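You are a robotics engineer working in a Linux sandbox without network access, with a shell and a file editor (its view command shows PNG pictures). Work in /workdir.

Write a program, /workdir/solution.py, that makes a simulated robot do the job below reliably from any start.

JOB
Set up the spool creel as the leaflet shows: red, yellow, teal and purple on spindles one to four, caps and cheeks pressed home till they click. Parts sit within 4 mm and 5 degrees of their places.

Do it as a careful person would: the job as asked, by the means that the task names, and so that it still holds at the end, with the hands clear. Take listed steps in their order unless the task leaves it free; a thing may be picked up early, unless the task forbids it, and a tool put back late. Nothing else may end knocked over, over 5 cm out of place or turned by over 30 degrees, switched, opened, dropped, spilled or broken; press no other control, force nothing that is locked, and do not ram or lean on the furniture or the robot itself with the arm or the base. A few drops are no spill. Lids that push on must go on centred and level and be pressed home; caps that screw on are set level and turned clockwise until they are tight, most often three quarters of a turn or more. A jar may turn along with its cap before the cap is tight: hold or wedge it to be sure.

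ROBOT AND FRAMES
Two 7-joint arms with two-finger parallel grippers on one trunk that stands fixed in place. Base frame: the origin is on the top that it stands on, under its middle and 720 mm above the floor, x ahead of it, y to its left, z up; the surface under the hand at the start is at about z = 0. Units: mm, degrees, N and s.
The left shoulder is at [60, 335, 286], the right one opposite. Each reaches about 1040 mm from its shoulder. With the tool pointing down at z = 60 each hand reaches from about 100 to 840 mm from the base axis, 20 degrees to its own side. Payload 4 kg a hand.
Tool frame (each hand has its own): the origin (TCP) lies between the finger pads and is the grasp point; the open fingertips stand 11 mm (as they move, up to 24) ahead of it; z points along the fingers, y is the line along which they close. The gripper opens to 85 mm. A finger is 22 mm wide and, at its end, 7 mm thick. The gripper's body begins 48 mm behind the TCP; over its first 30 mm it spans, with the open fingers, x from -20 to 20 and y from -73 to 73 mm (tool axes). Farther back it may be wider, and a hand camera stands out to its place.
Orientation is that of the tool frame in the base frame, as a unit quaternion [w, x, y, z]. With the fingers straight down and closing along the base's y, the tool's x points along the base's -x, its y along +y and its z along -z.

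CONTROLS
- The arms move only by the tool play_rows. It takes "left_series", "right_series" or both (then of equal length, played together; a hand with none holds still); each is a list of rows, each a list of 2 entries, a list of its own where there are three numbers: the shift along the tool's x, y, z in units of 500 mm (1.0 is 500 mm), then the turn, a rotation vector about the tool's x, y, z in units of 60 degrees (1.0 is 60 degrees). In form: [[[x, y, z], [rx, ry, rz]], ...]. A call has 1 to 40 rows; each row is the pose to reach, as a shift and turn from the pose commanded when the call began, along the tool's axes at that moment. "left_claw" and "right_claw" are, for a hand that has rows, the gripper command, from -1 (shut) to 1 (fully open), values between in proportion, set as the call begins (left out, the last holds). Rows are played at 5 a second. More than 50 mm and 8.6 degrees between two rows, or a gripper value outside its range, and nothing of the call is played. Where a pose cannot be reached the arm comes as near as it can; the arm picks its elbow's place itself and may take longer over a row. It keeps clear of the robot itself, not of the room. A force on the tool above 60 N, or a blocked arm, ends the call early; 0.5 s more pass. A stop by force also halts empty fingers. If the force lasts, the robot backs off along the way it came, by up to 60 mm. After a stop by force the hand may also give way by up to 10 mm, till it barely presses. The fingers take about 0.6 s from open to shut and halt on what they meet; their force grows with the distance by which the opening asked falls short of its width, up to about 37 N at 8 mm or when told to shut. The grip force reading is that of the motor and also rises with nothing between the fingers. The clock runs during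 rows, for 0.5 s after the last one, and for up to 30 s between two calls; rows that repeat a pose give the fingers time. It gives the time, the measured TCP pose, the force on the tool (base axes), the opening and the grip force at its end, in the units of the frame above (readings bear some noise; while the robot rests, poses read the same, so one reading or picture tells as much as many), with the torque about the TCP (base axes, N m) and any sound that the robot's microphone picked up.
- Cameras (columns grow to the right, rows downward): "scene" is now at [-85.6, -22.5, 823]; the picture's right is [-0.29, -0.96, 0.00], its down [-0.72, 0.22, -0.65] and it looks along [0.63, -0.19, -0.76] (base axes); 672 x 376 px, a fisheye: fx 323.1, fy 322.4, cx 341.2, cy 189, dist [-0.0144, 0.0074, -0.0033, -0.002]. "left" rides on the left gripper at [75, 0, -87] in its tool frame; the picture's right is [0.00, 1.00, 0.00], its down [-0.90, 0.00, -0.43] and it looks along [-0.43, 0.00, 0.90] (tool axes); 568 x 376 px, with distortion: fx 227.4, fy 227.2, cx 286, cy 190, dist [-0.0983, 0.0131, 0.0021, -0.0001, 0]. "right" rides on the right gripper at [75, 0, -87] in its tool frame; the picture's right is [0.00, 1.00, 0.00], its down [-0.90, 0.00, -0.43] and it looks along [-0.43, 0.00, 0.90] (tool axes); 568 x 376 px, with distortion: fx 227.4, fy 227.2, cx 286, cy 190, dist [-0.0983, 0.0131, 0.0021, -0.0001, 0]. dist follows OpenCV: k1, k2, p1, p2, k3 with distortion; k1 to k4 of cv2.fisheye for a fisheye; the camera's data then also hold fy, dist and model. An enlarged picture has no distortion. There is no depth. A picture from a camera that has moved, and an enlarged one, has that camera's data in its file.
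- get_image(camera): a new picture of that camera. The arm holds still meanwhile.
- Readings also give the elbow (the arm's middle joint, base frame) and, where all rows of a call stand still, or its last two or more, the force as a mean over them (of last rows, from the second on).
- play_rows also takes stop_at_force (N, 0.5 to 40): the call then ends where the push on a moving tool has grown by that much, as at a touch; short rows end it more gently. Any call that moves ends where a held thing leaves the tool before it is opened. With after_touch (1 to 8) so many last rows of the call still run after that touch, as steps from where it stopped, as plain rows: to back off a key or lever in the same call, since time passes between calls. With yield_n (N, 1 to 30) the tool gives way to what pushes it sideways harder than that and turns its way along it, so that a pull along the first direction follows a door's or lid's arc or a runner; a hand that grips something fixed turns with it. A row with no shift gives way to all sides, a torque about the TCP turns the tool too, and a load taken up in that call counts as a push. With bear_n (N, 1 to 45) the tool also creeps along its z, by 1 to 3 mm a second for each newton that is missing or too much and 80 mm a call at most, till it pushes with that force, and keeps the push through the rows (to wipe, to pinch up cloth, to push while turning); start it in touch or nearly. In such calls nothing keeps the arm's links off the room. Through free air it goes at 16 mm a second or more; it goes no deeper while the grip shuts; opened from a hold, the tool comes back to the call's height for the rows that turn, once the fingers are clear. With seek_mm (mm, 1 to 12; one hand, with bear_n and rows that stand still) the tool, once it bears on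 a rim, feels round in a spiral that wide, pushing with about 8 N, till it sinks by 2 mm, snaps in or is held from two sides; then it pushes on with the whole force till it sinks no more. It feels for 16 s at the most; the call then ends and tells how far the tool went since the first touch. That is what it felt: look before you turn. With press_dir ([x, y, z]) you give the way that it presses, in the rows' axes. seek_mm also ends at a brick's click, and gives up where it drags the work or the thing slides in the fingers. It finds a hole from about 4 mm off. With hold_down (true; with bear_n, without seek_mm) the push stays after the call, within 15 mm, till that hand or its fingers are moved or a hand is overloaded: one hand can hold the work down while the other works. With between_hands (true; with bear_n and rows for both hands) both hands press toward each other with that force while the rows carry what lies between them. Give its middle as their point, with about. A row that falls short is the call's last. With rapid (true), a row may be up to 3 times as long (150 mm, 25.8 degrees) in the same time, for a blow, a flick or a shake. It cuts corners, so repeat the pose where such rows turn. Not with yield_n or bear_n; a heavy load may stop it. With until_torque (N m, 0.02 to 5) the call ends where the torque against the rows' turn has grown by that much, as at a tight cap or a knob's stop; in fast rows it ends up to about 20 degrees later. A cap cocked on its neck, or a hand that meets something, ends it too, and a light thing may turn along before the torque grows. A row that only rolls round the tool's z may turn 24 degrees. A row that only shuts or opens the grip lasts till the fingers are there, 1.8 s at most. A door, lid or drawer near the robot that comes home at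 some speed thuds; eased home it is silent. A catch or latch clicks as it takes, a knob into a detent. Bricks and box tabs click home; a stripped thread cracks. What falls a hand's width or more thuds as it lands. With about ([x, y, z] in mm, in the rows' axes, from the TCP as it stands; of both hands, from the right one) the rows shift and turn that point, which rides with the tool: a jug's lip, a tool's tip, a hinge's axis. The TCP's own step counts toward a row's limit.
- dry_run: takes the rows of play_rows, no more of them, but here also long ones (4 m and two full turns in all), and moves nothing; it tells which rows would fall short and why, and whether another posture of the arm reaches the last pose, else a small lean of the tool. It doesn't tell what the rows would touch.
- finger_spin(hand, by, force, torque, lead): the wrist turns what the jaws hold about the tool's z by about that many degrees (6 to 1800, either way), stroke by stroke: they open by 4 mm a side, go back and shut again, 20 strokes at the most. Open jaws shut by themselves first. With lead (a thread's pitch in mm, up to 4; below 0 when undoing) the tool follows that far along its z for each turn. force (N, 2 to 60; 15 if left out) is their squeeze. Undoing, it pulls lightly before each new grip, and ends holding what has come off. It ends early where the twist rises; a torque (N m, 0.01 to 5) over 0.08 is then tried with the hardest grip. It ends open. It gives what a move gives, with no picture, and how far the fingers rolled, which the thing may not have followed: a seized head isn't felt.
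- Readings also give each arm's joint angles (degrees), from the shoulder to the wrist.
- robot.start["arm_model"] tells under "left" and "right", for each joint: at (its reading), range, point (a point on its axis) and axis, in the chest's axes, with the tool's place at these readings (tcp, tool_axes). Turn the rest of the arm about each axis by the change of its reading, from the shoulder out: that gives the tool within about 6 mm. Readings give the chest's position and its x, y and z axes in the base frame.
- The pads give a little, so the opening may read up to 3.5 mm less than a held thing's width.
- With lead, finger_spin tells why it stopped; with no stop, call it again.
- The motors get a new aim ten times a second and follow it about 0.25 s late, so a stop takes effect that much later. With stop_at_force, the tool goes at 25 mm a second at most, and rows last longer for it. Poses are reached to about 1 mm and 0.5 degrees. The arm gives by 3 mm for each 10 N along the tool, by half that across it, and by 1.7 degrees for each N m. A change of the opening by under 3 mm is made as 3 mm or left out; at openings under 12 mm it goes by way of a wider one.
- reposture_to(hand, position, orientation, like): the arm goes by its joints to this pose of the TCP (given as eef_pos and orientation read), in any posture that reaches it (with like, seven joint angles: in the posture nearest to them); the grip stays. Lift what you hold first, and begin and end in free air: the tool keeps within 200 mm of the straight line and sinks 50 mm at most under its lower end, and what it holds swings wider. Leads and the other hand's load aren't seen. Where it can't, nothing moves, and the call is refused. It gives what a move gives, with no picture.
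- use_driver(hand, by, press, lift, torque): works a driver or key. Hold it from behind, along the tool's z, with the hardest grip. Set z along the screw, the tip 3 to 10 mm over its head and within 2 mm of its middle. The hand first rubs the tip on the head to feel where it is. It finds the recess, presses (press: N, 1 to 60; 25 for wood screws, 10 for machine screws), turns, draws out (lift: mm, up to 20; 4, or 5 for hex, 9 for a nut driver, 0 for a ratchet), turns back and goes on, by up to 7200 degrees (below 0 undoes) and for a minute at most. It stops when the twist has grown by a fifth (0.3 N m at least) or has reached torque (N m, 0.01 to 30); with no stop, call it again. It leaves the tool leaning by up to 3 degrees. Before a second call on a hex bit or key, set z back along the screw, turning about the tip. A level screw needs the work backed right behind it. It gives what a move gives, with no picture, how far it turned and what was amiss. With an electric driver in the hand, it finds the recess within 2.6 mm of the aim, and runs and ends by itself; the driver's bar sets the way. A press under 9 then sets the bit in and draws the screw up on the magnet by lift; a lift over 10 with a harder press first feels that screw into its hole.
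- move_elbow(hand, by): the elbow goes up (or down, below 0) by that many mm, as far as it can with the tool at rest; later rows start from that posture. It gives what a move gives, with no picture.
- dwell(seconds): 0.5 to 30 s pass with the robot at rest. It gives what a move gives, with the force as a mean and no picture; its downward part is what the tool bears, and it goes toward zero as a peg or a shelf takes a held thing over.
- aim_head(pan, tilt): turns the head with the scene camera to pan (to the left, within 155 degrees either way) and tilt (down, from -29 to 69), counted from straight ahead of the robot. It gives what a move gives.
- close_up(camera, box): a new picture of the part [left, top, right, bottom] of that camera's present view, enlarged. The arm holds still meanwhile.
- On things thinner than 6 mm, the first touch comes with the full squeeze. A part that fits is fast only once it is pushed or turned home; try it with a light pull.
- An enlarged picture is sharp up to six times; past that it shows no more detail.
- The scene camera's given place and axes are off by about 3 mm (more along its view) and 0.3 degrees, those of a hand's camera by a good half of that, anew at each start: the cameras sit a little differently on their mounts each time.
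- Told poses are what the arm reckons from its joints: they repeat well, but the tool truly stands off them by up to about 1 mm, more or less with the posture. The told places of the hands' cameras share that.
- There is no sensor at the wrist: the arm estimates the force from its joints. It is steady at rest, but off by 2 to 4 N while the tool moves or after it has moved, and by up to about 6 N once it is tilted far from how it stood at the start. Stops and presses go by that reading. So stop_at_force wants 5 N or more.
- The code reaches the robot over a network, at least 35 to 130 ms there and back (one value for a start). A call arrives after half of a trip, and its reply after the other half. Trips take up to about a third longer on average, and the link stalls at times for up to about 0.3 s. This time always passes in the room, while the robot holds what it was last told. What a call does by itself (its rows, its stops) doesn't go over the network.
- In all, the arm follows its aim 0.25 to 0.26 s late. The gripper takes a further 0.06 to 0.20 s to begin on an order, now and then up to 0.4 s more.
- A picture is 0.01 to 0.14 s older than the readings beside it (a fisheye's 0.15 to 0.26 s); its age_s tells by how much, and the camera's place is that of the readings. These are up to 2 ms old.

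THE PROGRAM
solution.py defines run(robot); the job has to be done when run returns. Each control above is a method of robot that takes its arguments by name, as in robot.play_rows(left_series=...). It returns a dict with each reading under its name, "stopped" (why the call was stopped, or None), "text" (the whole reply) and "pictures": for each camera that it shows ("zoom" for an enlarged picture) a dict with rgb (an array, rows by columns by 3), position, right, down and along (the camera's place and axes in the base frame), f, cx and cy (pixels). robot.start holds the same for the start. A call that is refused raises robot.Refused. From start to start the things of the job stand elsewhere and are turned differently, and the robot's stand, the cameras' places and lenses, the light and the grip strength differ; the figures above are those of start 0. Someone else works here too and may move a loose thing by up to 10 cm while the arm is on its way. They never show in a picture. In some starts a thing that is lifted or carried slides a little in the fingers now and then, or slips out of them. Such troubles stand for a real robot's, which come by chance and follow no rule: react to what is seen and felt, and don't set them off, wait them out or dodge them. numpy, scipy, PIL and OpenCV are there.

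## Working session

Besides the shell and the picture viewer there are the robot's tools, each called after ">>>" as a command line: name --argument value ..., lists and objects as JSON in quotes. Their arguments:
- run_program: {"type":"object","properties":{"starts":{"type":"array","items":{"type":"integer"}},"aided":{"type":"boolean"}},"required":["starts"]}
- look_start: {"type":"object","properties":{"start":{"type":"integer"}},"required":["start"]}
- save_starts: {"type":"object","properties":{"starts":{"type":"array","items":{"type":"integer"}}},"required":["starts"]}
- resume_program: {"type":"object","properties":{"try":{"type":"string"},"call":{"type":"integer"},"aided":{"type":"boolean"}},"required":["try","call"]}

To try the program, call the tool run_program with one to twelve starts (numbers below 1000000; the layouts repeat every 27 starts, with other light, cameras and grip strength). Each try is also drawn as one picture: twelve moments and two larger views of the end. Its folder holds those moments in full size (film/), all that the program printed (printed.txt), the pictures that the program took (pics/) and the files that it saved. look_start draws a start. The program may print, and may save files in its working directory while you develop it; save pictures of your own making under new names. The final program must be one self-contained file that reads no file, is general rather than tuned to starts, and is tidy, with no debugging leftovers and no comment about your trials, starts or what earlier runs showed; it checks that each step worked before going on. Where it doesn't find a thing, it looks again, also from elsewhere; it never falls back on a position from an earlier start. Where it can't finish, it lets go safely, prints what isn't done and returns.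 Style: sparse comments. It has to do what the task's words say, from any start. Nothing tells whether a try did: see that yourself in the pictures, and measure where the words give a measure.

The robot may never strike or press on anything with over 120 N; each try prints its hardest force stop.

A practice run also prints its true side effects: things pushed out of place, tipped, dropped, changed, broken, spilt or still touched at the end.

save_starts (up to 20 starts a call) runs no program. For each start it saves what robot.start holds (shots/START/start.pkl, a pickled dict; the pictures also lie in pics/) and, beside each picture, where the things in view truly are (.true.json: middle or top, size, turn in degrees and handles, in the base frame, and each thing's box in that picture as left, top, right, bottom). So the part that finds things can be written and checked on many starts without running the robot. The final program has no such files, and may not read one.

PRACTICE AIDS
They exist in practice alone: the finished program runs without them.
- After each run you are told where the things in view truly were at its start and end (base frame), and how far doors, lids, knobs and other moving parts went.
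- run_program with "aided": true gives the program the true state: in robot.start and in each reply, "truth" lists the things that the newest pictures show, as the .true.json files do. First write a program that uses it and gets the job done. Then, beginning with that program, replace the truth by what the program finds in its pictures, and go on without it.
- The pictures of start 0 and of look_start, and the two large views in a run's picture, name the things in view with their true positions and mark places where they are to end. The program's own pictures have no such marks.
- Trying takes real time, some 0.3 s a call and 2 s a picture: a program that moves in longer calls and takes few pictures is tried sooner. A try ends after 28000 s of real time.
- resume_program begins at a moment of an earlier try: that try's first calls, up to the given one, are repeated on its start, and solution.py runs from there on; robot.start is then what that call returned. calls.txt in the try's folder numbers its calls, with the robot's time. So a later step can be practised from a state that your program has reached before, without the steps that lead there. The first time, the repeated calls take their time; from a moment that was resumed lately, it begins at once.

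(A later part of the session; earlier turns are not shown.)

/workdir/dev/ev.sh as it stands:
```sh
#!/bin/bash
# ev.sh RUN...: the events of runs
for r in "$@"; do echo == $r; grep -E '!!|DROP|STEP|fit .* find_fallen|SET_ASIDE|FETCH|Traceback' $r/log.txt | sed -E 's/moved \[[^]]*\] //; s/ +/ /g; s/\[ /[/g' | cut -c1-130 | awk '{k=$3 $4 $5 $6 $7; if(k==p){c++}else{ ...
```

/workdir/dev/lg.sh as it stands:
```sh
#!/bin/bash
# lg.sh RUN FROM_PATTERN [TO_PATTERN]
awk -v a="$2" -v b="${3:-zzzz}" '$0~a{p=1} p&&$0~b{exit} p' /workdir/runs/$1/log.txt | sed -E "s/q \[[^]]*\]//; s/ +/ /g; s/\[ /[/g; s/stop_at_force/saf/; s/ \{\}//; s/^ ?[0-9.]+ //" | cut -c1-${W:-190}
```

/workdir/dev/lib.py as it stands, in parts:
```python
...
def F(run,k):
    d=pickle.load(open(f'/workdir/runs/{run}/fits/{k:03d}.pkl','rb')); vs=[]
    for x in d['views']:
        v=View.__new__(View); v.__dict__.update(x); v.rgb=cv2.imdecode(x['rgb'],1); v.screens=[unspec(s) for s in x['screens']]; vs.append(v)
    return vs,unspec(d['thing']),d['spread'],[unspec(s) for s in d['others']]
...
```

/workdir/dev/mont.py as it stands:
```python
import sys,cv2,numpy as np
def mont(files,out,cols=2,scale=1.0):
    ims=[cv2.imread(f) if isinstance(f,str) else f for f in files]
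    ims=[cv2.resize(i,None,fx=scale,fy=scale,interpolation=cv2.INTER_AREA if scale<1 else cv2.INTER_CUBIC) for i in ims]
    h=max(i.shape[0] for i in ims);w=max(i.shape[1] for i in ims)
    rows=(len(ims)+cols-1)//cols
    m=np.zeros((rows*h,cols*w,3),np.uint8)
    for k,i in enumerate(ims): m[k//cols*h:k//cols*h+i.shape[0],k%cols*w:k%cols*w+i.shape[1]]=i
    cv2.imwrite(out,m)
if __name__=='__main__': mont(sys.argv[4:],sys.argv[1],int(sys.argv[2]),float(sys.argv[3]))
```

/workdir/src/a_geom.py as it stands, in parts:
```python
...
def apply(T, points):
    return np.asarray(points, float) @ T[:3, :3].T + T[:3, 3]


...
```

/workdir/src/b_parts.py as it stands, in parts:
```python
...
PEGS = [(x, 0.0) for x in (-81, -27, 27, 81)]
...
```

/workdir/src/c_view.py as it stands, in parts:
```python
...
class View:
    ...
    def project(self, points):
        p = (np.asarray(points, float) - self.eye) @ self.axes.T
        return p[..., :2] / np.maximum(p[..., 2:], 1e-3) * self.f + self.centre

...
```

```bash
cd /workdir && N=42 dev/ev.sh runs/027_start{28,29,30,37,38} | cut -c1-110 | grep -vE 'FETCH|was dropped|STEP'
```

```text
== runs/027_start28
 196.8 #88 DROP washer [410.55 207.77 108.01]
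 212.6 #95 fit 37 find_fallen washer share 0.94 at [410.87 206.47 15.49] 0.0 err [0.87 0.47 -1.01]
 285.4 #130 DROP washer [261.74 129.86 132. ]
 305.8 #140 fit 52 find_fallen washer share 1.00 at [263.39 129.48 -0.25] -0.0 err [1.39 0.48 -0.75]
 380.6 #177 !! fetch Lost the red spool slipped out of the fingers
 399.2 #184 fit 67 find_fallen red spool share 0.97 at [144.57 56.01 23.18] 168.4 err [0.67 1.11 -0.82]
 427.6 #195 SET_ASIDE right 
 429.0 #196 DROP red spool [178.67 47.81 142.35]
 446.4 #204 fit 77 find_fallen red spool share 0.90 at [121.01 -16.93 23.44] -126.8 err [0.05 1.05 -0.56]
 518.4 #240 DROP yellow spool [254.32 64.73 106.13]
 540.0 #250 fit 92 find_fallen yellow spool share 0.91 at [254.64 65.41 -0.54] 0.0 err [0.64 1.41 -0.54]
 649.3 #305 DROP purple spool [428.71 62.02 165.41]
 667.2 #312 fit 113 find_fallen purple spool share 0.98 at [374.59 -0.5 23.36] 124.9 err [1.56 1.2 -0.64]
 880.7 #423 DROP cap [416.72 78.46 143.69]
 893.2 #429 fit 171 find_fallen cap share 0.83 at [430.67 115.23 9.89] 82.4 err [0.95 0.1 -0.11]
 973.1 #473 DROP cap [389.69 370.96 123.73]
 987.4 #480 fit 205 find_fallen cap share 0.91 at [364.85 426.99 -0.45] 0.0 err [0.85 0.99 -0.55]
== runs/027_start29
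 314.6 #153 DROP yellow spool [270.53 20.66 173.03]
 330.5 #160 fit 55 find_fallen yellow spool share 1.00 at [378.44 -13.78 23.82] -26.7 err [1.13 -0.15 -0.18]
 354.7 #166 !! fetch Hiccup there is no room for the fingers at the yellow spool
 373.4 #176 SET_ASIDE right 
 388.4 #181 !! take Hiccup the yellow spool had to be laid another way
 399.4 #186 !! fetch Hiccup there is no room for the fingers at the yellow spool
 429.9 #198 SET_ASIDE right 
 444.9 #203 !! take Hiccup the yellow spool had to be laid another way
 458.3 #207 !! fetch Hiccup there is no room for the fingers at the yellow spool
 481.2 #217 SET_ASIDE right 
 496.1 #222 !! take Hiccup the yellow spool had to be laid another way
 507.0 #226 !! fetch Hiccup there is no room for the fingers at the yellow spool
 545.2 #239 !! fetch Lost the yellow spool slipped out of the fingers
 561.5 #245 fit 78 find_fallen yellow spool share 0.93 at [328.61 65.32 23.73] 173.5 err [1.36 -0.83 -0.27]
 787.4 #357 DROP cap [340.13 424.21 83.08]
 806.2 #365 fit 133 find_fallen cap share 0.78 at [437.98 414.06 -0.28] 0.0 err [0.98 -0.94 -0.38]
 876.5 #407 !! aim Lost the cap slipped out of the fingers
 927.9 #430 fit 162 find_fallen cap share 0.77 at [435.59 -250.36 10.07] -132.5 err [0.94 -0.7 0.07]
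 927.9 #430 !! take Lost the cap lies where the fingers can't take it
 947.9 #436 fit 182 find_fallen cap share 0.83 at [435.6 -249.62 10.17] -131.9 err [0.94 0.05 0.17]
 947.9 #436 !! take Lost the cap lies where the fingers can't take it
 972.6 #442 fit 207 find_fallen cap share 0.88 at [435.82 -249.24 10.48] -128.6 err [1.29 0.32 0.48]
 972.6 #442 !! take Lost the cap lies where the fingers can't take it
1005.7 #451 fit 232 find_fallen cap share 0.87 at [436.1 -249.44 10.59] -128.9 err [1.57 0.12 0.59]
1005.7 #451 !! take Lost the cap lies where the fingers can't take it
1028.4 #458 fit 251 find_fallen cap share 0.83 at [435.62 -249.85 9.69] -134.8 err [0.94 -0.16 -0.31]
1028.4 #458 !! take Lost the cap lies where the fingers can't take it
== runs/027_start30
 114.9 #44 DROP washer [365.63 262.24 140.24]
 129.9 #51 fit 25 find_fallen washer share 1.00 at [364.89 263.16 0.06] 0.0 err [-1.11 0.16 -0.44]
 361.8 #155 DROP red spool [205.51 237.53 171.96]
 379.3 #164 fit 58 find_fallen red spool share 0.86 at [206.47 241.14 0.55] 0.0 err [-0.53 1.14 0.55]
 484.4 #220 DROP teal spool [275.89 87.65 171.79]
 500.8 #227 fit 79 find_fallen teal spool share 0.89 at [276.05 88.57 24.04] 0.0 err [-0.95 0.57 -0.96]
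 647.1 #299 DROP purple spool [449.09 233.97 173.87]
 676.4 #309 fit 95 find_fallen purple spool share 0.93 at [380.82 369.55 23.66] -142.1 err [-0.48 1.18 -1.34]
 809.1 #380 DROP cap [446.33 445.74 137.67]
 827.7 #388 fit 152 find_fallen cap share 0.88 at [450.05 505.6 10.04] 0.8 err [-1.05 0.68 0.04]
 909.8 #430 !! fetch Lost the cap is gone
 926.5 #435 fit 187 find_fallen cap share 0.96 at [353.18 417.43 -0.12] -0.0 err [-0.82 1.43 -0.22]
 939.0 #441 !! fetch Hiccup the hand met something
 962.1 #449 !! fetch Hiccup the hand met something
 977.7 #456 !! fetch Hiccup the hand met something
1051.9 #498 DROP cap [409.88 274.42 171.25]
1087.0 #511 fit 223 find_fallen cap share 0.81 at [350.76 302.35 3.28] -0.0 err [-0.24 0.35 3.18]
1168.7 #571 !! insert Awkward the cap doesn't find its way in
1169.6 #572 SET_ASIDE right 
== runs/027_start37
 100.4 #41 DROP washer [428.49 131.99 131.91]
 130.8 #52 fit 31 find_fallen washer share 0.99 at [427.76 147.37 -1.1 ] -0.0 err [-0.24 -0.63 -1.6 ]
 130.8 #52 !! take Lost the washer lies where the fingers can't take it
 147.5 #58 fit 42 find_fallen washer share 0.99 at [428.02 147.14 -0.02] 0.0 err [0.02 -0.86 -0.52]
 316.0 #143 DROP washer [415.27 205.38 119.37]
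 344.5 #157 fit 66 find_fallen washer share 0.85 at [415.25 200.26 18.18] -2.5 err [0.7 -0.8 -1.63]
 427.8 #210 !! insert Awkward the washer doesn't find its way in
 429.0 #211 SET_ASIDE left 
 552.7 #272 DROP yellow spool [135.97 191.24 154.65]
 566.5 #278 fit 92 find_fallen yellow spool share 0.91 at [135.4 191.2 -0.28] 0.0 err [0.4 -0.8 -0.28]
 668.6 #329 DROP purple spool [374.62 -193.16 171.04]
 682.2 #335 fit 113 find_fallen purple spool share 0.96 at [186.35 -201.84 23.93] 99.1 err [0.4 -1.2 -0.07]
 831.2 #431 DROP cap [352.65 -128.33 164.31]
 844.9 #437 fit 160 find_fallen cap share 0.78 at [276.64 -106.88 24.2 ] 0.0 err [0.64 -0.88 -0.9 ]
== runs/027_start38
 329.7 #164 !! fetch Lost the yellow spool slipped out of the fingers
 348.7 #172 fit 56 find_fallen yellow spool share 0.91 at [241.01 -172.16 -0.08] 0.0 err [0.01 -0.16 -0.08]
 467.1 #228 DROP purple spool [412.07 116.01 173.73]
 540.1 #256 fit 77 find_fallen purple spool share 0.97 at [393.82 -147.85 23.83] -95.5 err [0.29 -0.03 -0.17]
 580.9 #270 !! aim Lost the purple spool slipped out of the fingers
```

```bash
cd /workdir && python3 dev/mont.py pics/m.png 3 0.9 runs/027_start29/fits/{162,232}.jpg runs/027_start30/fits/{187,223}.jpg runs/027_start37/fits/066.jpg runs/027_start38/film/11*.png; W=170 dev/lg.sh 027_start29 '#160 ' '#190' | grep -E 'fit|pick|!!'; W=170 dev/lg.sh 027_start30 '#435 ' '#470' | grep -E 'fit|pick|!!|STOP';
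```

```text
#160 fit 51 ranked yellow spool share 0.96 moved [0.92 -0.25 -0.17 0.11 0. 0. ] at [378.5 -13.72 23.94] -26.8 err [1.17 -0.11 -0.06]
#160 fit 52 ranked yellow spool share 0.95 moved [-3.33 1.05 0.86 -0.08 -0.01 0. ] at [378.48 -13.76 23.94] -28.3 err [1.15 -0.16 -0.22]
#160 fit 53 ranked yellow spool share 0.95 moved [0.12 0.04 0.01 -0. 0. 0. ] at [378.46 -13.76 23.82] -26.7 err [1.14 -0.14 -0.18]
#160 fit 54 ranked yellow spool share 0.95 moved [-0.02 -0. -0. -0. 0.01 0. ] at [378.49 -13.75 23.96] -28.2 err [1.15 -0.16 -0.21]
#160 fit 55 find_fallen yellow spool share 1.00 moved [0. 0.03 0.01 0.03 0. 0. ] at [378.44 -13.78 23.82] -26.7 err [1.13 -0.15 -0.18]
#160 pick 0.2s none
#160 pick 0.2s (np.float64(29.4), 'right', [73.0, 38.0, -0.0, 92.0, 34.0, 74.0, -111.0], 'spin', 15, 'tilt', 55, 'w', 49)
#160 pick 0.2s (np.float64(2.0), 'left', [51.0, 26.0, 0.0, 95.0, 11.0, 66.0, -131.0], 'spin', -105, 'tilt', 12, 'w', 51.5)
#166 fit 56 fetch* yellow spool share 0.97 moved [0.68 0.33 0.09 0.19 0. 0. ] at [378.23 -14.01 23.14] -26.7 err [0.96 -0.29 -0.86]
#166 !! fetch Hiccup there is no room for the fingers at the yellow spool
#166 pick 0.1s none
#166 pick 0.1s none
#166 pick 0.1s none
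#166 pick 0.1s none
#166 pick 0.1s none
#166 pick 0.1s none
#166 pick 0.1s none
#166 pick 0.1s none
#166 pick 0.1s none
#166 pick 0.1s (np.float64(15.3), 'right', [69.0, 28.0, 30.0, 99.0, -17.0, 57.0, -60.0], 'spin', -180, 'tilt', 90, 'w', 49)
#166 pick 0.1s none
#166 pick 0.1s (np.float64(30.2), 'right', [47.0, 40.0, -45.0, 102.0, 65.0, 79.0, -115.0], 'spin', -15, 'tilt', 55, 'w', 49)
#169 fit 57 fetch* yellow spool share 0.99 moved [-0.14 -0.37 0.08 0. -0. 0. ] at [378.33 -13.64 23.29] -26.7 err [1.06 0.08 -0.71]
#171 fit 58 fetch* yellow spool share 0.98 moved [-0.12 0.02 0.07 0. 0. 0. ] at [378.26 -13.63 23.4 ] -26.8 err [0.98 0.09 -0.6 ]
#176 fit 59 check_load* yellow spool share 0.97 moved [-0.35 0.43 -0.58 0.16 0.07 -0. ] at [315.05 17.41 163.64] 165.1 err [0.48 0.02 -1.05]
#181 !! take Hiccup the yellow spool had to be laid another way
#181 pick 0.1s none
#181 pick 0.1s (np.float64(30.4), 'right', [47.0, 40.0, -45.0, 102.0, 65.0, 79.0, -115.0], 'spin', 165, 'tilt', 55, 'w', 49)
#181 pick 0.3s (np.float64(2.4), 'left', [66.0, 23.0, 30.0, 101.0, -14.0, 59.0, 74.0], 'spin', 75, 'tilt', 0, 'w', 51.5)
#184 fit 60 fetch* yellow spool share 0.97 moved [-2.11 0.77 0.57 0.19 -0. 0. ] at [325.57 39.23 23.69] -0.0 err [1.57 -0.65 -0.31]
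#186 fit 61 fetch* yellow spool share 0.98 moved [-0.36 -0.16 -0.11 -0.02 -0. 0. ] at [325.46 39.39 23.33] 0.0 err [1.46 -0.5 -0.67]
#186 !! fetch Hiccup there is no room for the fingers at the yellow spool
#187 pick 0.1s none
#187 pick 0.1s none
#187 pick 0.1s none
#187 pick 0.1s none
#187 pick 0.1s none
#187 pick 0.1s none
#187 pick 0.1s none
#187 pick 0.1s none
#187 pick 0.1s none
#187 pick 0.1s (np.float64(16.0), 'right', [32.0, 32.0, -30.0, 93.0, 18.0, 60.0, 113.0], 'spin', 0, 'tilt', 90, 'w', 49)
#187 pick 0.1s none
#187 pick 0.1s (np.float64(35.8), 'right', [86.0, 34.0, 15.0, 102.0, 37.0, 54.0, -93.0], 'spin', -15, 'tilt', 55, 'w', 49)
#435 fit 184 ranked cap share 0.90 moved [0.17 -0.47 -0.12 0. 0. -0. ] at [353.15 417.5 -0.08] -0.0 err [-0.85 1.5 -0.18]
#435 fit 185 ranked cap share 0.90 moved [0. 0. -0.04 0. 0. -0. ] at [353.15 417.5 -0.12] -0.0 err [-0.85 1.5 -0.22]
#435 fit 186 ranked cap share 0.73 moved [-0.1 0.1 -0.02 0.32 0.41 -0. ] at [362.85 417.34 11.56] -2.4 err [-1.01 2.07 1.01]
#435 fit 187 find_fallen cap share 0.96 moved [0.02 -0.08 0. 0. 0. -0. ] at [353.18 417.43 -0.12] -0.0 err [-0.82 1.43 -0.22]
#435 pick 0.6s (np.float64(25.4), 'left', [-28.0, 15.0, 0.0, 120.0, -14.0, 51.0, 127.0], 'spin', 90, 'tilt', 12, 'w', 21)
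#438 fit 188 fetch* cap share 0.89 moved [-0.02 -0.45 0.12 -0. -0. -0. ] at [353.14 417.06 0. ] -0.0 err [-0.86 1.06 -0.1 ]
#440 fit 189 fetch* cap share 0.87 moved [0.1 0.02 -0.35 -0. -0. -0. ] at [353.23 417.08 -0.35] -0.0 err [-0.77 1.08 -0.45]
#441 play l approach 5 {'saf': 10} [354.1 420.9 32.5] F [-0.4 0. 1.6] gap 34.4 0.0 STOP
#441 !! fetch Hiccup the hand met something
#442 pick 0.6s (np.float64(24.6), 'left', [9.0, 13.0, 30.0, 124.0, -9.0, 45.0, -63.0], 'spin', -90, 'tilt', 0, 'w', 21)
#446 fit 190 fetch* cap share 0.80 moved [0.04 0.21 -0.09 -0. 0. 0. ] at [353.28 417.28 -0.43] -0.0 err [-0.72 1.28 -0.53]
#446 fit 191 fetch* cap share 0.80 moved [0.04 0.23 -0.01 -0. 0. 0. ] at [353.28 417.31 -0.35] -0.0 err [-0.72 1.31 -0.45]
#448 fit 192 fetch* cap share 0.79 moved [0.05 0.28 1.09 -0. -0. 0. ] at [353.33 417.56 0.66] 0.0 err [-0.67 1.56 0.56]
#448 fit 193 fetch* cap share 0.79 moved [0.04 -0.11 0.1 -0. -0. 0. ] at [353.32 417.18 -0.33] -0.0 err [-0.68 1.18 -0.43]
#448 fit 194 fetch* cap share 0.79 moved [0.06 0.49 1.6 -0. -0. 0. ] at [353.34 417.77 1.16] 0.0 err [-0.66 1.77 1.06]
#448 fit 195 <genexpr> cap share 0.79 moved [-0. 0.01 0.03 -0. -0. 0. ] at [353.34 417.79 1.2 ] 0.0 err [-0.66 1.79 1.1 ]
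#449 play l approach 5 {'saf': 10} [353.6 417.1 31.2] F [0. 0.3 2.4] gap 34.4 0.3 STOP
#449 !! fetch Hiccup the hand met something
#450 pick 0.7s (np.float64(24.7), 'left', [-42.0, 13.0, -30.0, 124.0, 9.0, 45.0, -84.0], 'spin', -90, 'tilt', 0, 'w', 21)
#453 fit 196 fetch* cap share 0.81 moved [-0.14 0.1 -0.06 -0. 0. 0. ] at [353.18 417.28 -0.39] 0.0 err [-0.82 1.28 -0.49]
#453 fit 197 fetch* cap share 0.81 moved [-0.14 0.12 -0.01 -0. 0. 0. ] at [353.19 417.29 -0.34] 0.0 err [-0.81 1.29 -0.44]
#455 fit 198 fetch* cap share 0.77 moved [0.07 0.13 0.62 -0. -0. 0. ] at [353.25 417.41 0.23] 0.0 err [-0.75 1.41 0.13]
#455 fit 199 fetch* cap share 0.79 moved [0.09 -0.07 0.07 -0. -0. 0. ] at [353.27 417.21 -0.32] 0.0 err [-0.73 1.21 -0.42]
#455 fit 200 fetch* cap share 0.76 moved [0.06 0.26 0.94 -0. -0. 0. ] at [353.24 417.53 0.55] 0.0 err [-0.76 1.53 0.45]
#455 fit 201 <genexpr> cap share 0.76 moved [0. 0.01 0.01 -0. -0. 0. ] at [353.24 417.54 0.56] 0.0 err [-0.76 1.54 0.46]
#456 play l approach 5 {'saf': 10} [353.1 416.9 31. ] F [-0.4 -1.5 2.5] gap 34.4 0.2 STOP
#456 !! fetch Hiccup the hand met something
#457 pick 0.7s (np.float64(25.8), 'left', [-54.0, 15.0, -45.0, 124.0, 15.0, 46.0, 90.0], 'spin', 90, 'tilt', 0, 'w', 21)
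#461 fit 202 fetch* cap share 0.91 moved [-0.01 -0.1 0.16 -0. -0. -0. ] at [353.26 417.11 -0.17] 0.0 err [-0.74 1.11 -0.27]
#463 fit 203 fetch* cap share 0.92 moved [0.01 -0.15 0.57 0. -0. -0. ] at [353.27 416.96 0.4 ] 0.0 err [-0.73 0.96 0.3 ]
#469 fit 204 check_load* cap share 0.87 moved [-0.21 0.76 -1.29 -0.47 0.85 0. ] at [416.89 90.64 136.21] 15.3 err [0. 1.75 -0.89]
```

View /workdir/pics/m.png

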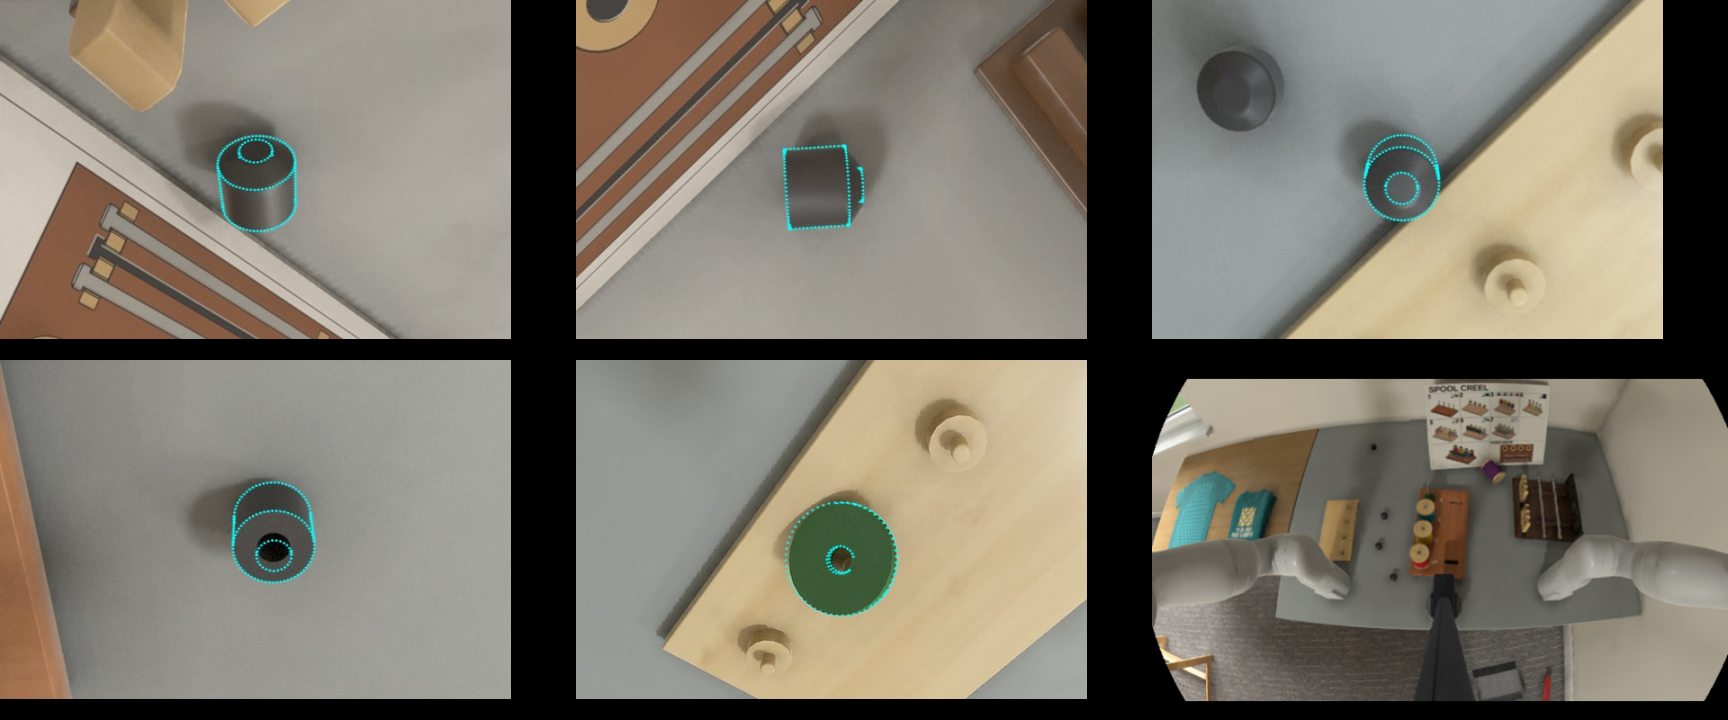

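```bash
cd /workdir && cat > /tmp/t7.py <<'E'
from lib import *
ims=[]
for run,k,name in (('027_start29',162,'leaflet'),('027_start29',232,'leaflet'),('025_start30',110,'leaflet'),('025_start27',321,'leaflet'),('027_start30',187,'board'),('027_start37',66,'board')):
    vs,th,sp,ot=F(run,k); v=vs[-1]; t=[o for o in ot if o.name==name][0]
    im=np.ascontiguousarray(v.rgb[...,::-1])
    if name=='leaflet': lines=[[(x,-99+.36*z,z) for x in np.linspace(-212,212,200)] for z in (0,38)]
    else: lines=[[(x,y,8) for x in np.linspace(-110,110,100)] for y in (-35,85)]+[[(x,y,8) for y in np.linspace(-35,85,60)] for x in (-110,110)]+[[(x,0,28) for x,_ in PEGS]]
    for l in lines:
        for u in v.project(apply(t.pose,l)):
            if abs(u).max()<2000: cv2.circle(im,tuple(int(a) for a in u),2,(255,255,0),-1)
    ims.append(im)
mont(ims,'/workdir/pics/m.png',3,0.9)
E
dev/py /tmp/t7.py
```

```text
(no output)
```

View /workdir/pics/m.png

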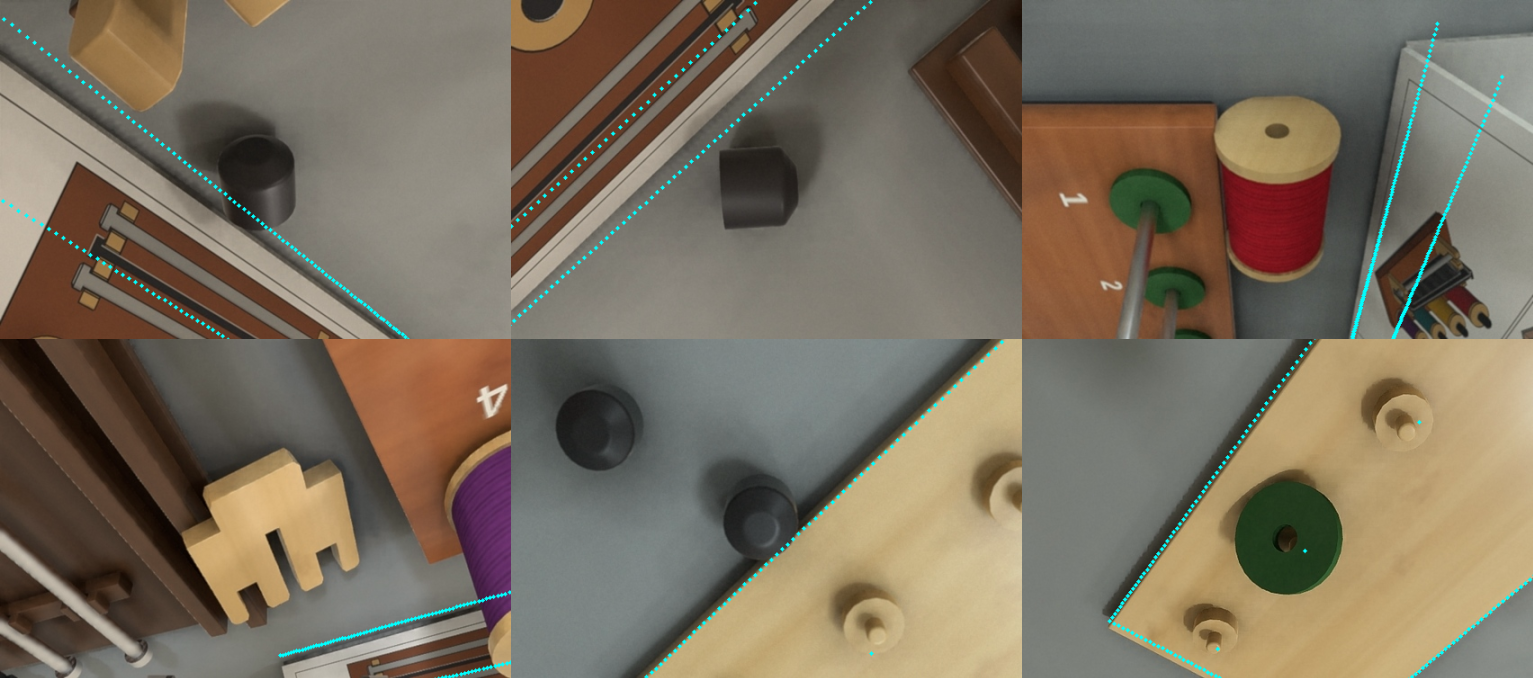

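```bash
cd /workdir && ls . src dev && wc -l src/* && cat src/a_geom.py src/b_parts.py
```

```text
.:
dev
fits
pics
runs
shots
solution.py
src
start0

dev:
b1.py
base.py
build.sh
c1.py
c2.py
crop.py
drop.py
e1.py
e2.py
e3.py
err.py
ev.sh
f1.py
f2.py
f3.py
f4.py
f5.py
heights.py
k1.py
kin0.py
lg.sh
lib.py
loads.py
log.py
mc.py
meas.py
mg.py
mont.py
p1.py
p2.py
p3.py
py
resume.sh
s1.py
s2.py
s3.py
s4.py
s5.py
sub.py
t1.py
t2.py
t3.py
t4.py
t5.py
t6.py
t7.py
x1.py
x2.py

src:
a_geom.py
b_parts.py
c_view.py
c_xfind.py
d_arm.py
e_hand.py
f_bench.py
g_plan.py
h_job.py
  198 src/a_geom.py
   37 src/b_parts.py
  177 src/c_view.py
   83 src/c_xfind.py
  120 src/d_arm.py
  150 src/e_hand.py
  267 src/f_bench.py
  222 src/g_plan.py
  428 src/h_job.py
 1682 total
"""Sets up the spool creel: washers, spools, caps, cheeks, reed and tension bars, in the leaflet's order."""
import contextlib
import dataclasses
import functools
import itertools
import re

import cv2
import numpy as np
from scipy.ndimage import gaussian_filter1d
from scipy.optimize import least_squares
from scipy.spatial.transform import Rotation

UP = np.array([0.0, 0.0, 1.0])


# ---------------------------------------------------------------- poses (4 x 4, mm and degrees)

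def shift(x=0.0, y=0.0, z=0.0):
    T = np.eye(4)
    T[:3, 3] = x, y, z
    return T


def turn(x=0.0, y=0.0, z=0.0):
    T = np.eye(4)
    T[:3, :3] = Rotation.from_rotvec([x, y, z], degrees=True).as_matrix()
    return T


def inv(T):
    return np.linalg.inv(T)


def apply(T, points):
    return np.asarray(points, float) @ T[:3, :3].T + T[:3, 3]


def rotvec(T):
    return Rotation.from_matrix(T[:3, :3]).as_rotvec(degrees=True)


def unit(v):
    return v / np.maximum(np.linalg.norm(v, axis=-1, keepdims=True), 1e-9)


def yaw_of(T):
    return np.degrees(np.arctan2(T[1, 0], T[0, 0]))


def lean_of(T):
    return np.degrees(np.arccos(np.clip(T[2, 2], -1, 1)))


def apart(A, B):
    return np.linalg.norm(A[:3, 3] - B[:3, 3])


def numbers(T):
    return np.r_[T[:3, 3], rotvec(T)]


def pose_of(six):
    return shift(*six[:3]) @ turn(*six[3:])


def blend(A, B, t):
    T = A @ turn(*rotvec(inv(A) @ B) * t)
    T[:3, 3] = A[:3, 3] + (B[:3, 3] - A[:3, 3]) * t
    return T


# ---------------------------------------------------------------- shapes

class Piece:
    """A box, or a cylinder along one axis, between two corners; a cut one is taken out of its solid."""

    def __init__(self, x, y, z, axis=None, cut=False, drawn=True):
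        span = np.array([(-s, s) if np.isscalar(s) else s for s in (x, y, z)], float)
        self.middle, self.half = span.mean(1), np.ptp(span, axis=1) / 2
        self.axis, self.cut, self.drawn = axis, cut, drawn

    def distance(self, points):
        p = np.abs(points - self.middle)
        if self.axis is None:
            d = p - self.half
        else:
            a, b, c = self.axis, (self.axis + 1) % 3, (self.axis + 2) % 3
            d = np.stack([p[..., a] - self.half[a], np.hypot(p[..., b], p[..., c]) - self.half[b]], -1)
        return np.linalg.norm(np.maximum(d, 0), axis=-1) + np.minimum(d.max(-1), 0)

    def creases(self, step):
        """Yields points, their tangents and two normals of the faces that meet there."""
        E = np.eye(3)
        if self.axis is None:
            for a, s, t in itertools.product(range(3), (-1, 1), (-1, 1)):
                u, v = E[(a + 1) % 3] * s, E[(a + 2) % 3] * t
                points = self.middle + (u + v) * self.half + self.along(a, step)
                yield [np.broadcast_to(w, points.shape) for w in (points, E[a], u, v)]
            return
        a, radius = self.axis, self.half[(self.axis + 1) % 3]
        angle = np.linspace(0, 2 * np.pi, max(24, int(2 * np.pi * radius / step)), endpoint=False)[:, None]
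        out = np.cos(angle) * E[(a + 1) % 3] + np.sin(angle) * E[(a + 2) % 3]
        for s in (-1, 1):
            points = self.middle + out * radius + E[a] * s * self.half[a]
            yield [np.broadcast_to(w, points.shape) for w in (points, np.cross(E[a], out), out, E[a] * s)]

    def flanks(self, eye, step):
        """Yields the two lines where a cylinder's side turns away from the eye."""
        axis, radius = np.eye(3)[self.axis], self.half[(self.axis + 1) % 3]
        to_eye = (eye - self.middle) * (1 - axis)
        cos = radius / max(np.linalg.norm(to_eye), 1e-6)
        for s in (-1, 1) if cos < 0.7 else ():
            out = unit(to_eye) * cos + np.cross(axis, unit(to_eye)) * s * np.sqrt(1 - cos ** 2)
            points = self.middle + out * radius + self.along(self.axis, step)
            yield [np.broadcast_to(w, points.shape) for w in (points, axis, out)]

    def along(self, a, step):
        n = max(2, int(2 * self.half[a] / step))
        return np.outer((2 * np.arange(n) + 1) / n - 1, np.eye(3)[a] * self.half[a])


class Solid:
    def __init__(self, *pieces, step=2.0):
        self.pieces, self.step = pieces, step
        self.low = np.min([p.middle - p.half for p in pieces if not p.cut], 0)
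        self.high = np.max([p.middle + p.half for p in pieces if not p.cut], 0)
        self.middle, self.radius = (self.low + self.high) / 2, np.linalg.norm(self.high - self.low) / 2
        self.sharp = None

    def distance(self, points):
        d = np.min([p.distance(points) for p in self.pieces if not p.cut], 0)
        return np.max([d] + [0.02 - p.distance(points) for p in self.pieces if p.cut], 0)

    def outline(self, eye):
        """Points, tangents and outward directions of the edges that may show from the eye."""
        if self.sharp is None:
            found = [edge for p in self.pieces if p.drawn for edge in p.creases(self.step)]
            P, T, U, V = (np.concatenate(c) for c in zip(*found))
            sides = np.array([s * U + t * V for s in (-1, 1) for t in (-1, 1)])
            empty = self.distance(P + 0.2 * sides) > 0
            keep = empty.sum(0) % 2 == 1
            self.sharp = P[keep], T[keep], unit((sides * empty[..., None]).sum(0))[keep]
        lines = [line for p in self.pieces if p.drawn and p.axis is not None and not p.cut
                 for line in p.flanks(eye, self.step)]
        return [np.concatenate(c) for c in zip(self.sharp, *lines)]

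    def balls(self):
        """Rows of x, y, z and radius that fill the solid, with the corners of its boxes."""
        rows = []
        for p in self.pieces:
            if p.cut:
                continue
            r = p.half.min()
            n = np.ceil(2 * (p.half - r) / max(1.3 * r, 7)).astype(int) + 1
            grid = np.array(list(itertools.product(*map(np.linspace, r - p.half, p.half - r, n)))) + p.middle
            grid = grid[p.distance(grid) < 0.5 - r]
            rim = np.concatenate([edge[0][::1 if p.axis is None else 2] for edge in p.creases(1e3)])
            if p.axis is None:
                rim = p.middle + p.half * np.array(list(itertools.product((-1, 1), repeat=3)))
            rows += [np.c_[grid, np.full(len(grid), r)], np.c_[rim, np.zeros(len(rim))]]
        return np.concatenate(rows)


class Thing:
    def __init__(self, solid, pose, name=""):
        self.solid, self.pose, self.name = solid, pose, name

    @property
    def middle(self):
        return apply(self.pose, self.solid.middle)

    def at(self, pose):
        return Thing(self.solid, pose, self.name)

    def boxed(self, margin):
        return Thing(Solid(Piece(*zip(self.solid.low - margin, self.solid.high + margin))), self.pose)

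    def corners(self):
        return apply(self.pose, list(itertools.product(*zip(self.solid.low, self.solid.high))))

    def distance(self, points):
        return self.solid.distance((points - self.pose[:3, 3]) @ self.pose[:3, :3])

    def hides(self, points, eye):
        """Which of the points this thing hides from the eye."""
        to_eye, reach = unit(eye - points), np.linalg.norm(eye - points, axis=1)
        near = np.linalg.norm(np.cross(self.middle - points, to_eye), axis=1) < self.solid.radius
        live, gone, hidden = np.flatnonzero(near), np.zeros(len(points)), np.zeros(len(points), bool)
        for _ in range(60):
            if not len(live):
                break
            d = self.distance(points[live] + to_eye[live] * gone[live, None])
            hidden[live[d < 0]] = True
            gone[live] += np.maximum(d, 0.8)
            live = live[(d >= 0) & (gone[live] < reach[live])]
        return hidden


# ---------------------------------------------------------------- the kit's parts, each in its own frame

DECK, TIP = 24.0, 115.6
SPINDLES = [(x, 47.0) for x in (-105, -35, 35, 105)]
SLOTS = [(x, -40.0) for x in (-100, 100)]
PEGS = [(x, 0.0) for x in (-81, -27, 27, 81)]
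YARNS = ("red", "yellow", "teal", "purple")
CHEEK_PLACES = [(-65.0, 95.0), (45.0, 95.0)]


def about(middle, half):
    return middle - half, middle + half


BASE = Solid(Piece(145, 80, (0, DECK)),
             *[Piece(about(x, 4), about(y, 4), (DECK - 1, TIP - 2.3), axis=2) for x, y in SPINDLES],
             *[Piece(about(x, 2.5), about(y, 2.5), (TIP - 3, TIP), axis=2) for x, y in SPINDLES],
             *[Piece(about(x, 6.27), about(y, 20.3), (10, DECK), cut=True) for x, y in SLOTS], step=3)
WASHER = Solid(Piece(18.95, 18.95, (0, 5), axis=2), Piece(4.6, 4.6, (0, 5), axis=2, cut=True))
SPOOL = Solid(Piece(26, 26, (0, 5), axis=2), Piece(24.4, 24.4, (1, 69), axis=2), Piece(26, 26, (65, 70), axis=2),
              Piece(5.1, 5.1, (0, 70), axis=2, cut=True))
CAP = Solid(Piece(10.4, 10.4, (0, 15.8), axis=2), Piece(7.5, 7.5, (15, 17.8), axis=2, drawn=False),
            Piece(4.4, 4.4, (15, 19.8), axis=2), step=1)
CHEEK = Solid(Piece(36, 6, (0, 12)), Piece(20, 6, (-13, 1), drawn=False),
              *[Piece(about(x, 16.2), 6, (12, 36.3)) for x in (-19.8, 19.8)],
              *[Piece(about(s * x, half - inset), 6, (36.3, top)) for s in (-1, 1)
                for x, half in ((9.55, 5.95), (31.25, 4.75)) for inset, top in ((0, 54.3), (1.5, 58.3))])
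REED = Solid(Piece(107.7, 3, (0, 61.6)), *[Piece(about(x, 3), 7.2, (0, 61.6)) for x in (-110.5, 110.5)], step=3)
BAR = Solid(Piece(108.5, 4.6, 4.6, axis=0), Piece(115.6, 4.4, 4.4, axis=0, drawn=False),
            *[Piece(about(x, 3), 8.3, 8.3, axis=0) for x in (-110.5, 110.5)])
BOARD = Solid(Piece(110, (-35, 85), (0, 8)),
              *[Piece(about(x, r), r, (7, top), axis=2, drawn=False) for x, _ in PEGS for r, top in ((3, 28), (8, 16))], step=3)
RACK = Solid(Piece(115, 120, (0, 6)), Piece(110, (79, 111), (5, 20), drawn=False),
             *[Piece(about(x, 6), (-110, 50), (5, 28), drawn=False) for x in (-60, 60)], step=3)
LEAFLET = Solid(*[Piece(212, 99 - 0.36 * z, (z, z + 38), drawn=False) for z in range(0, 266, 38)])
```

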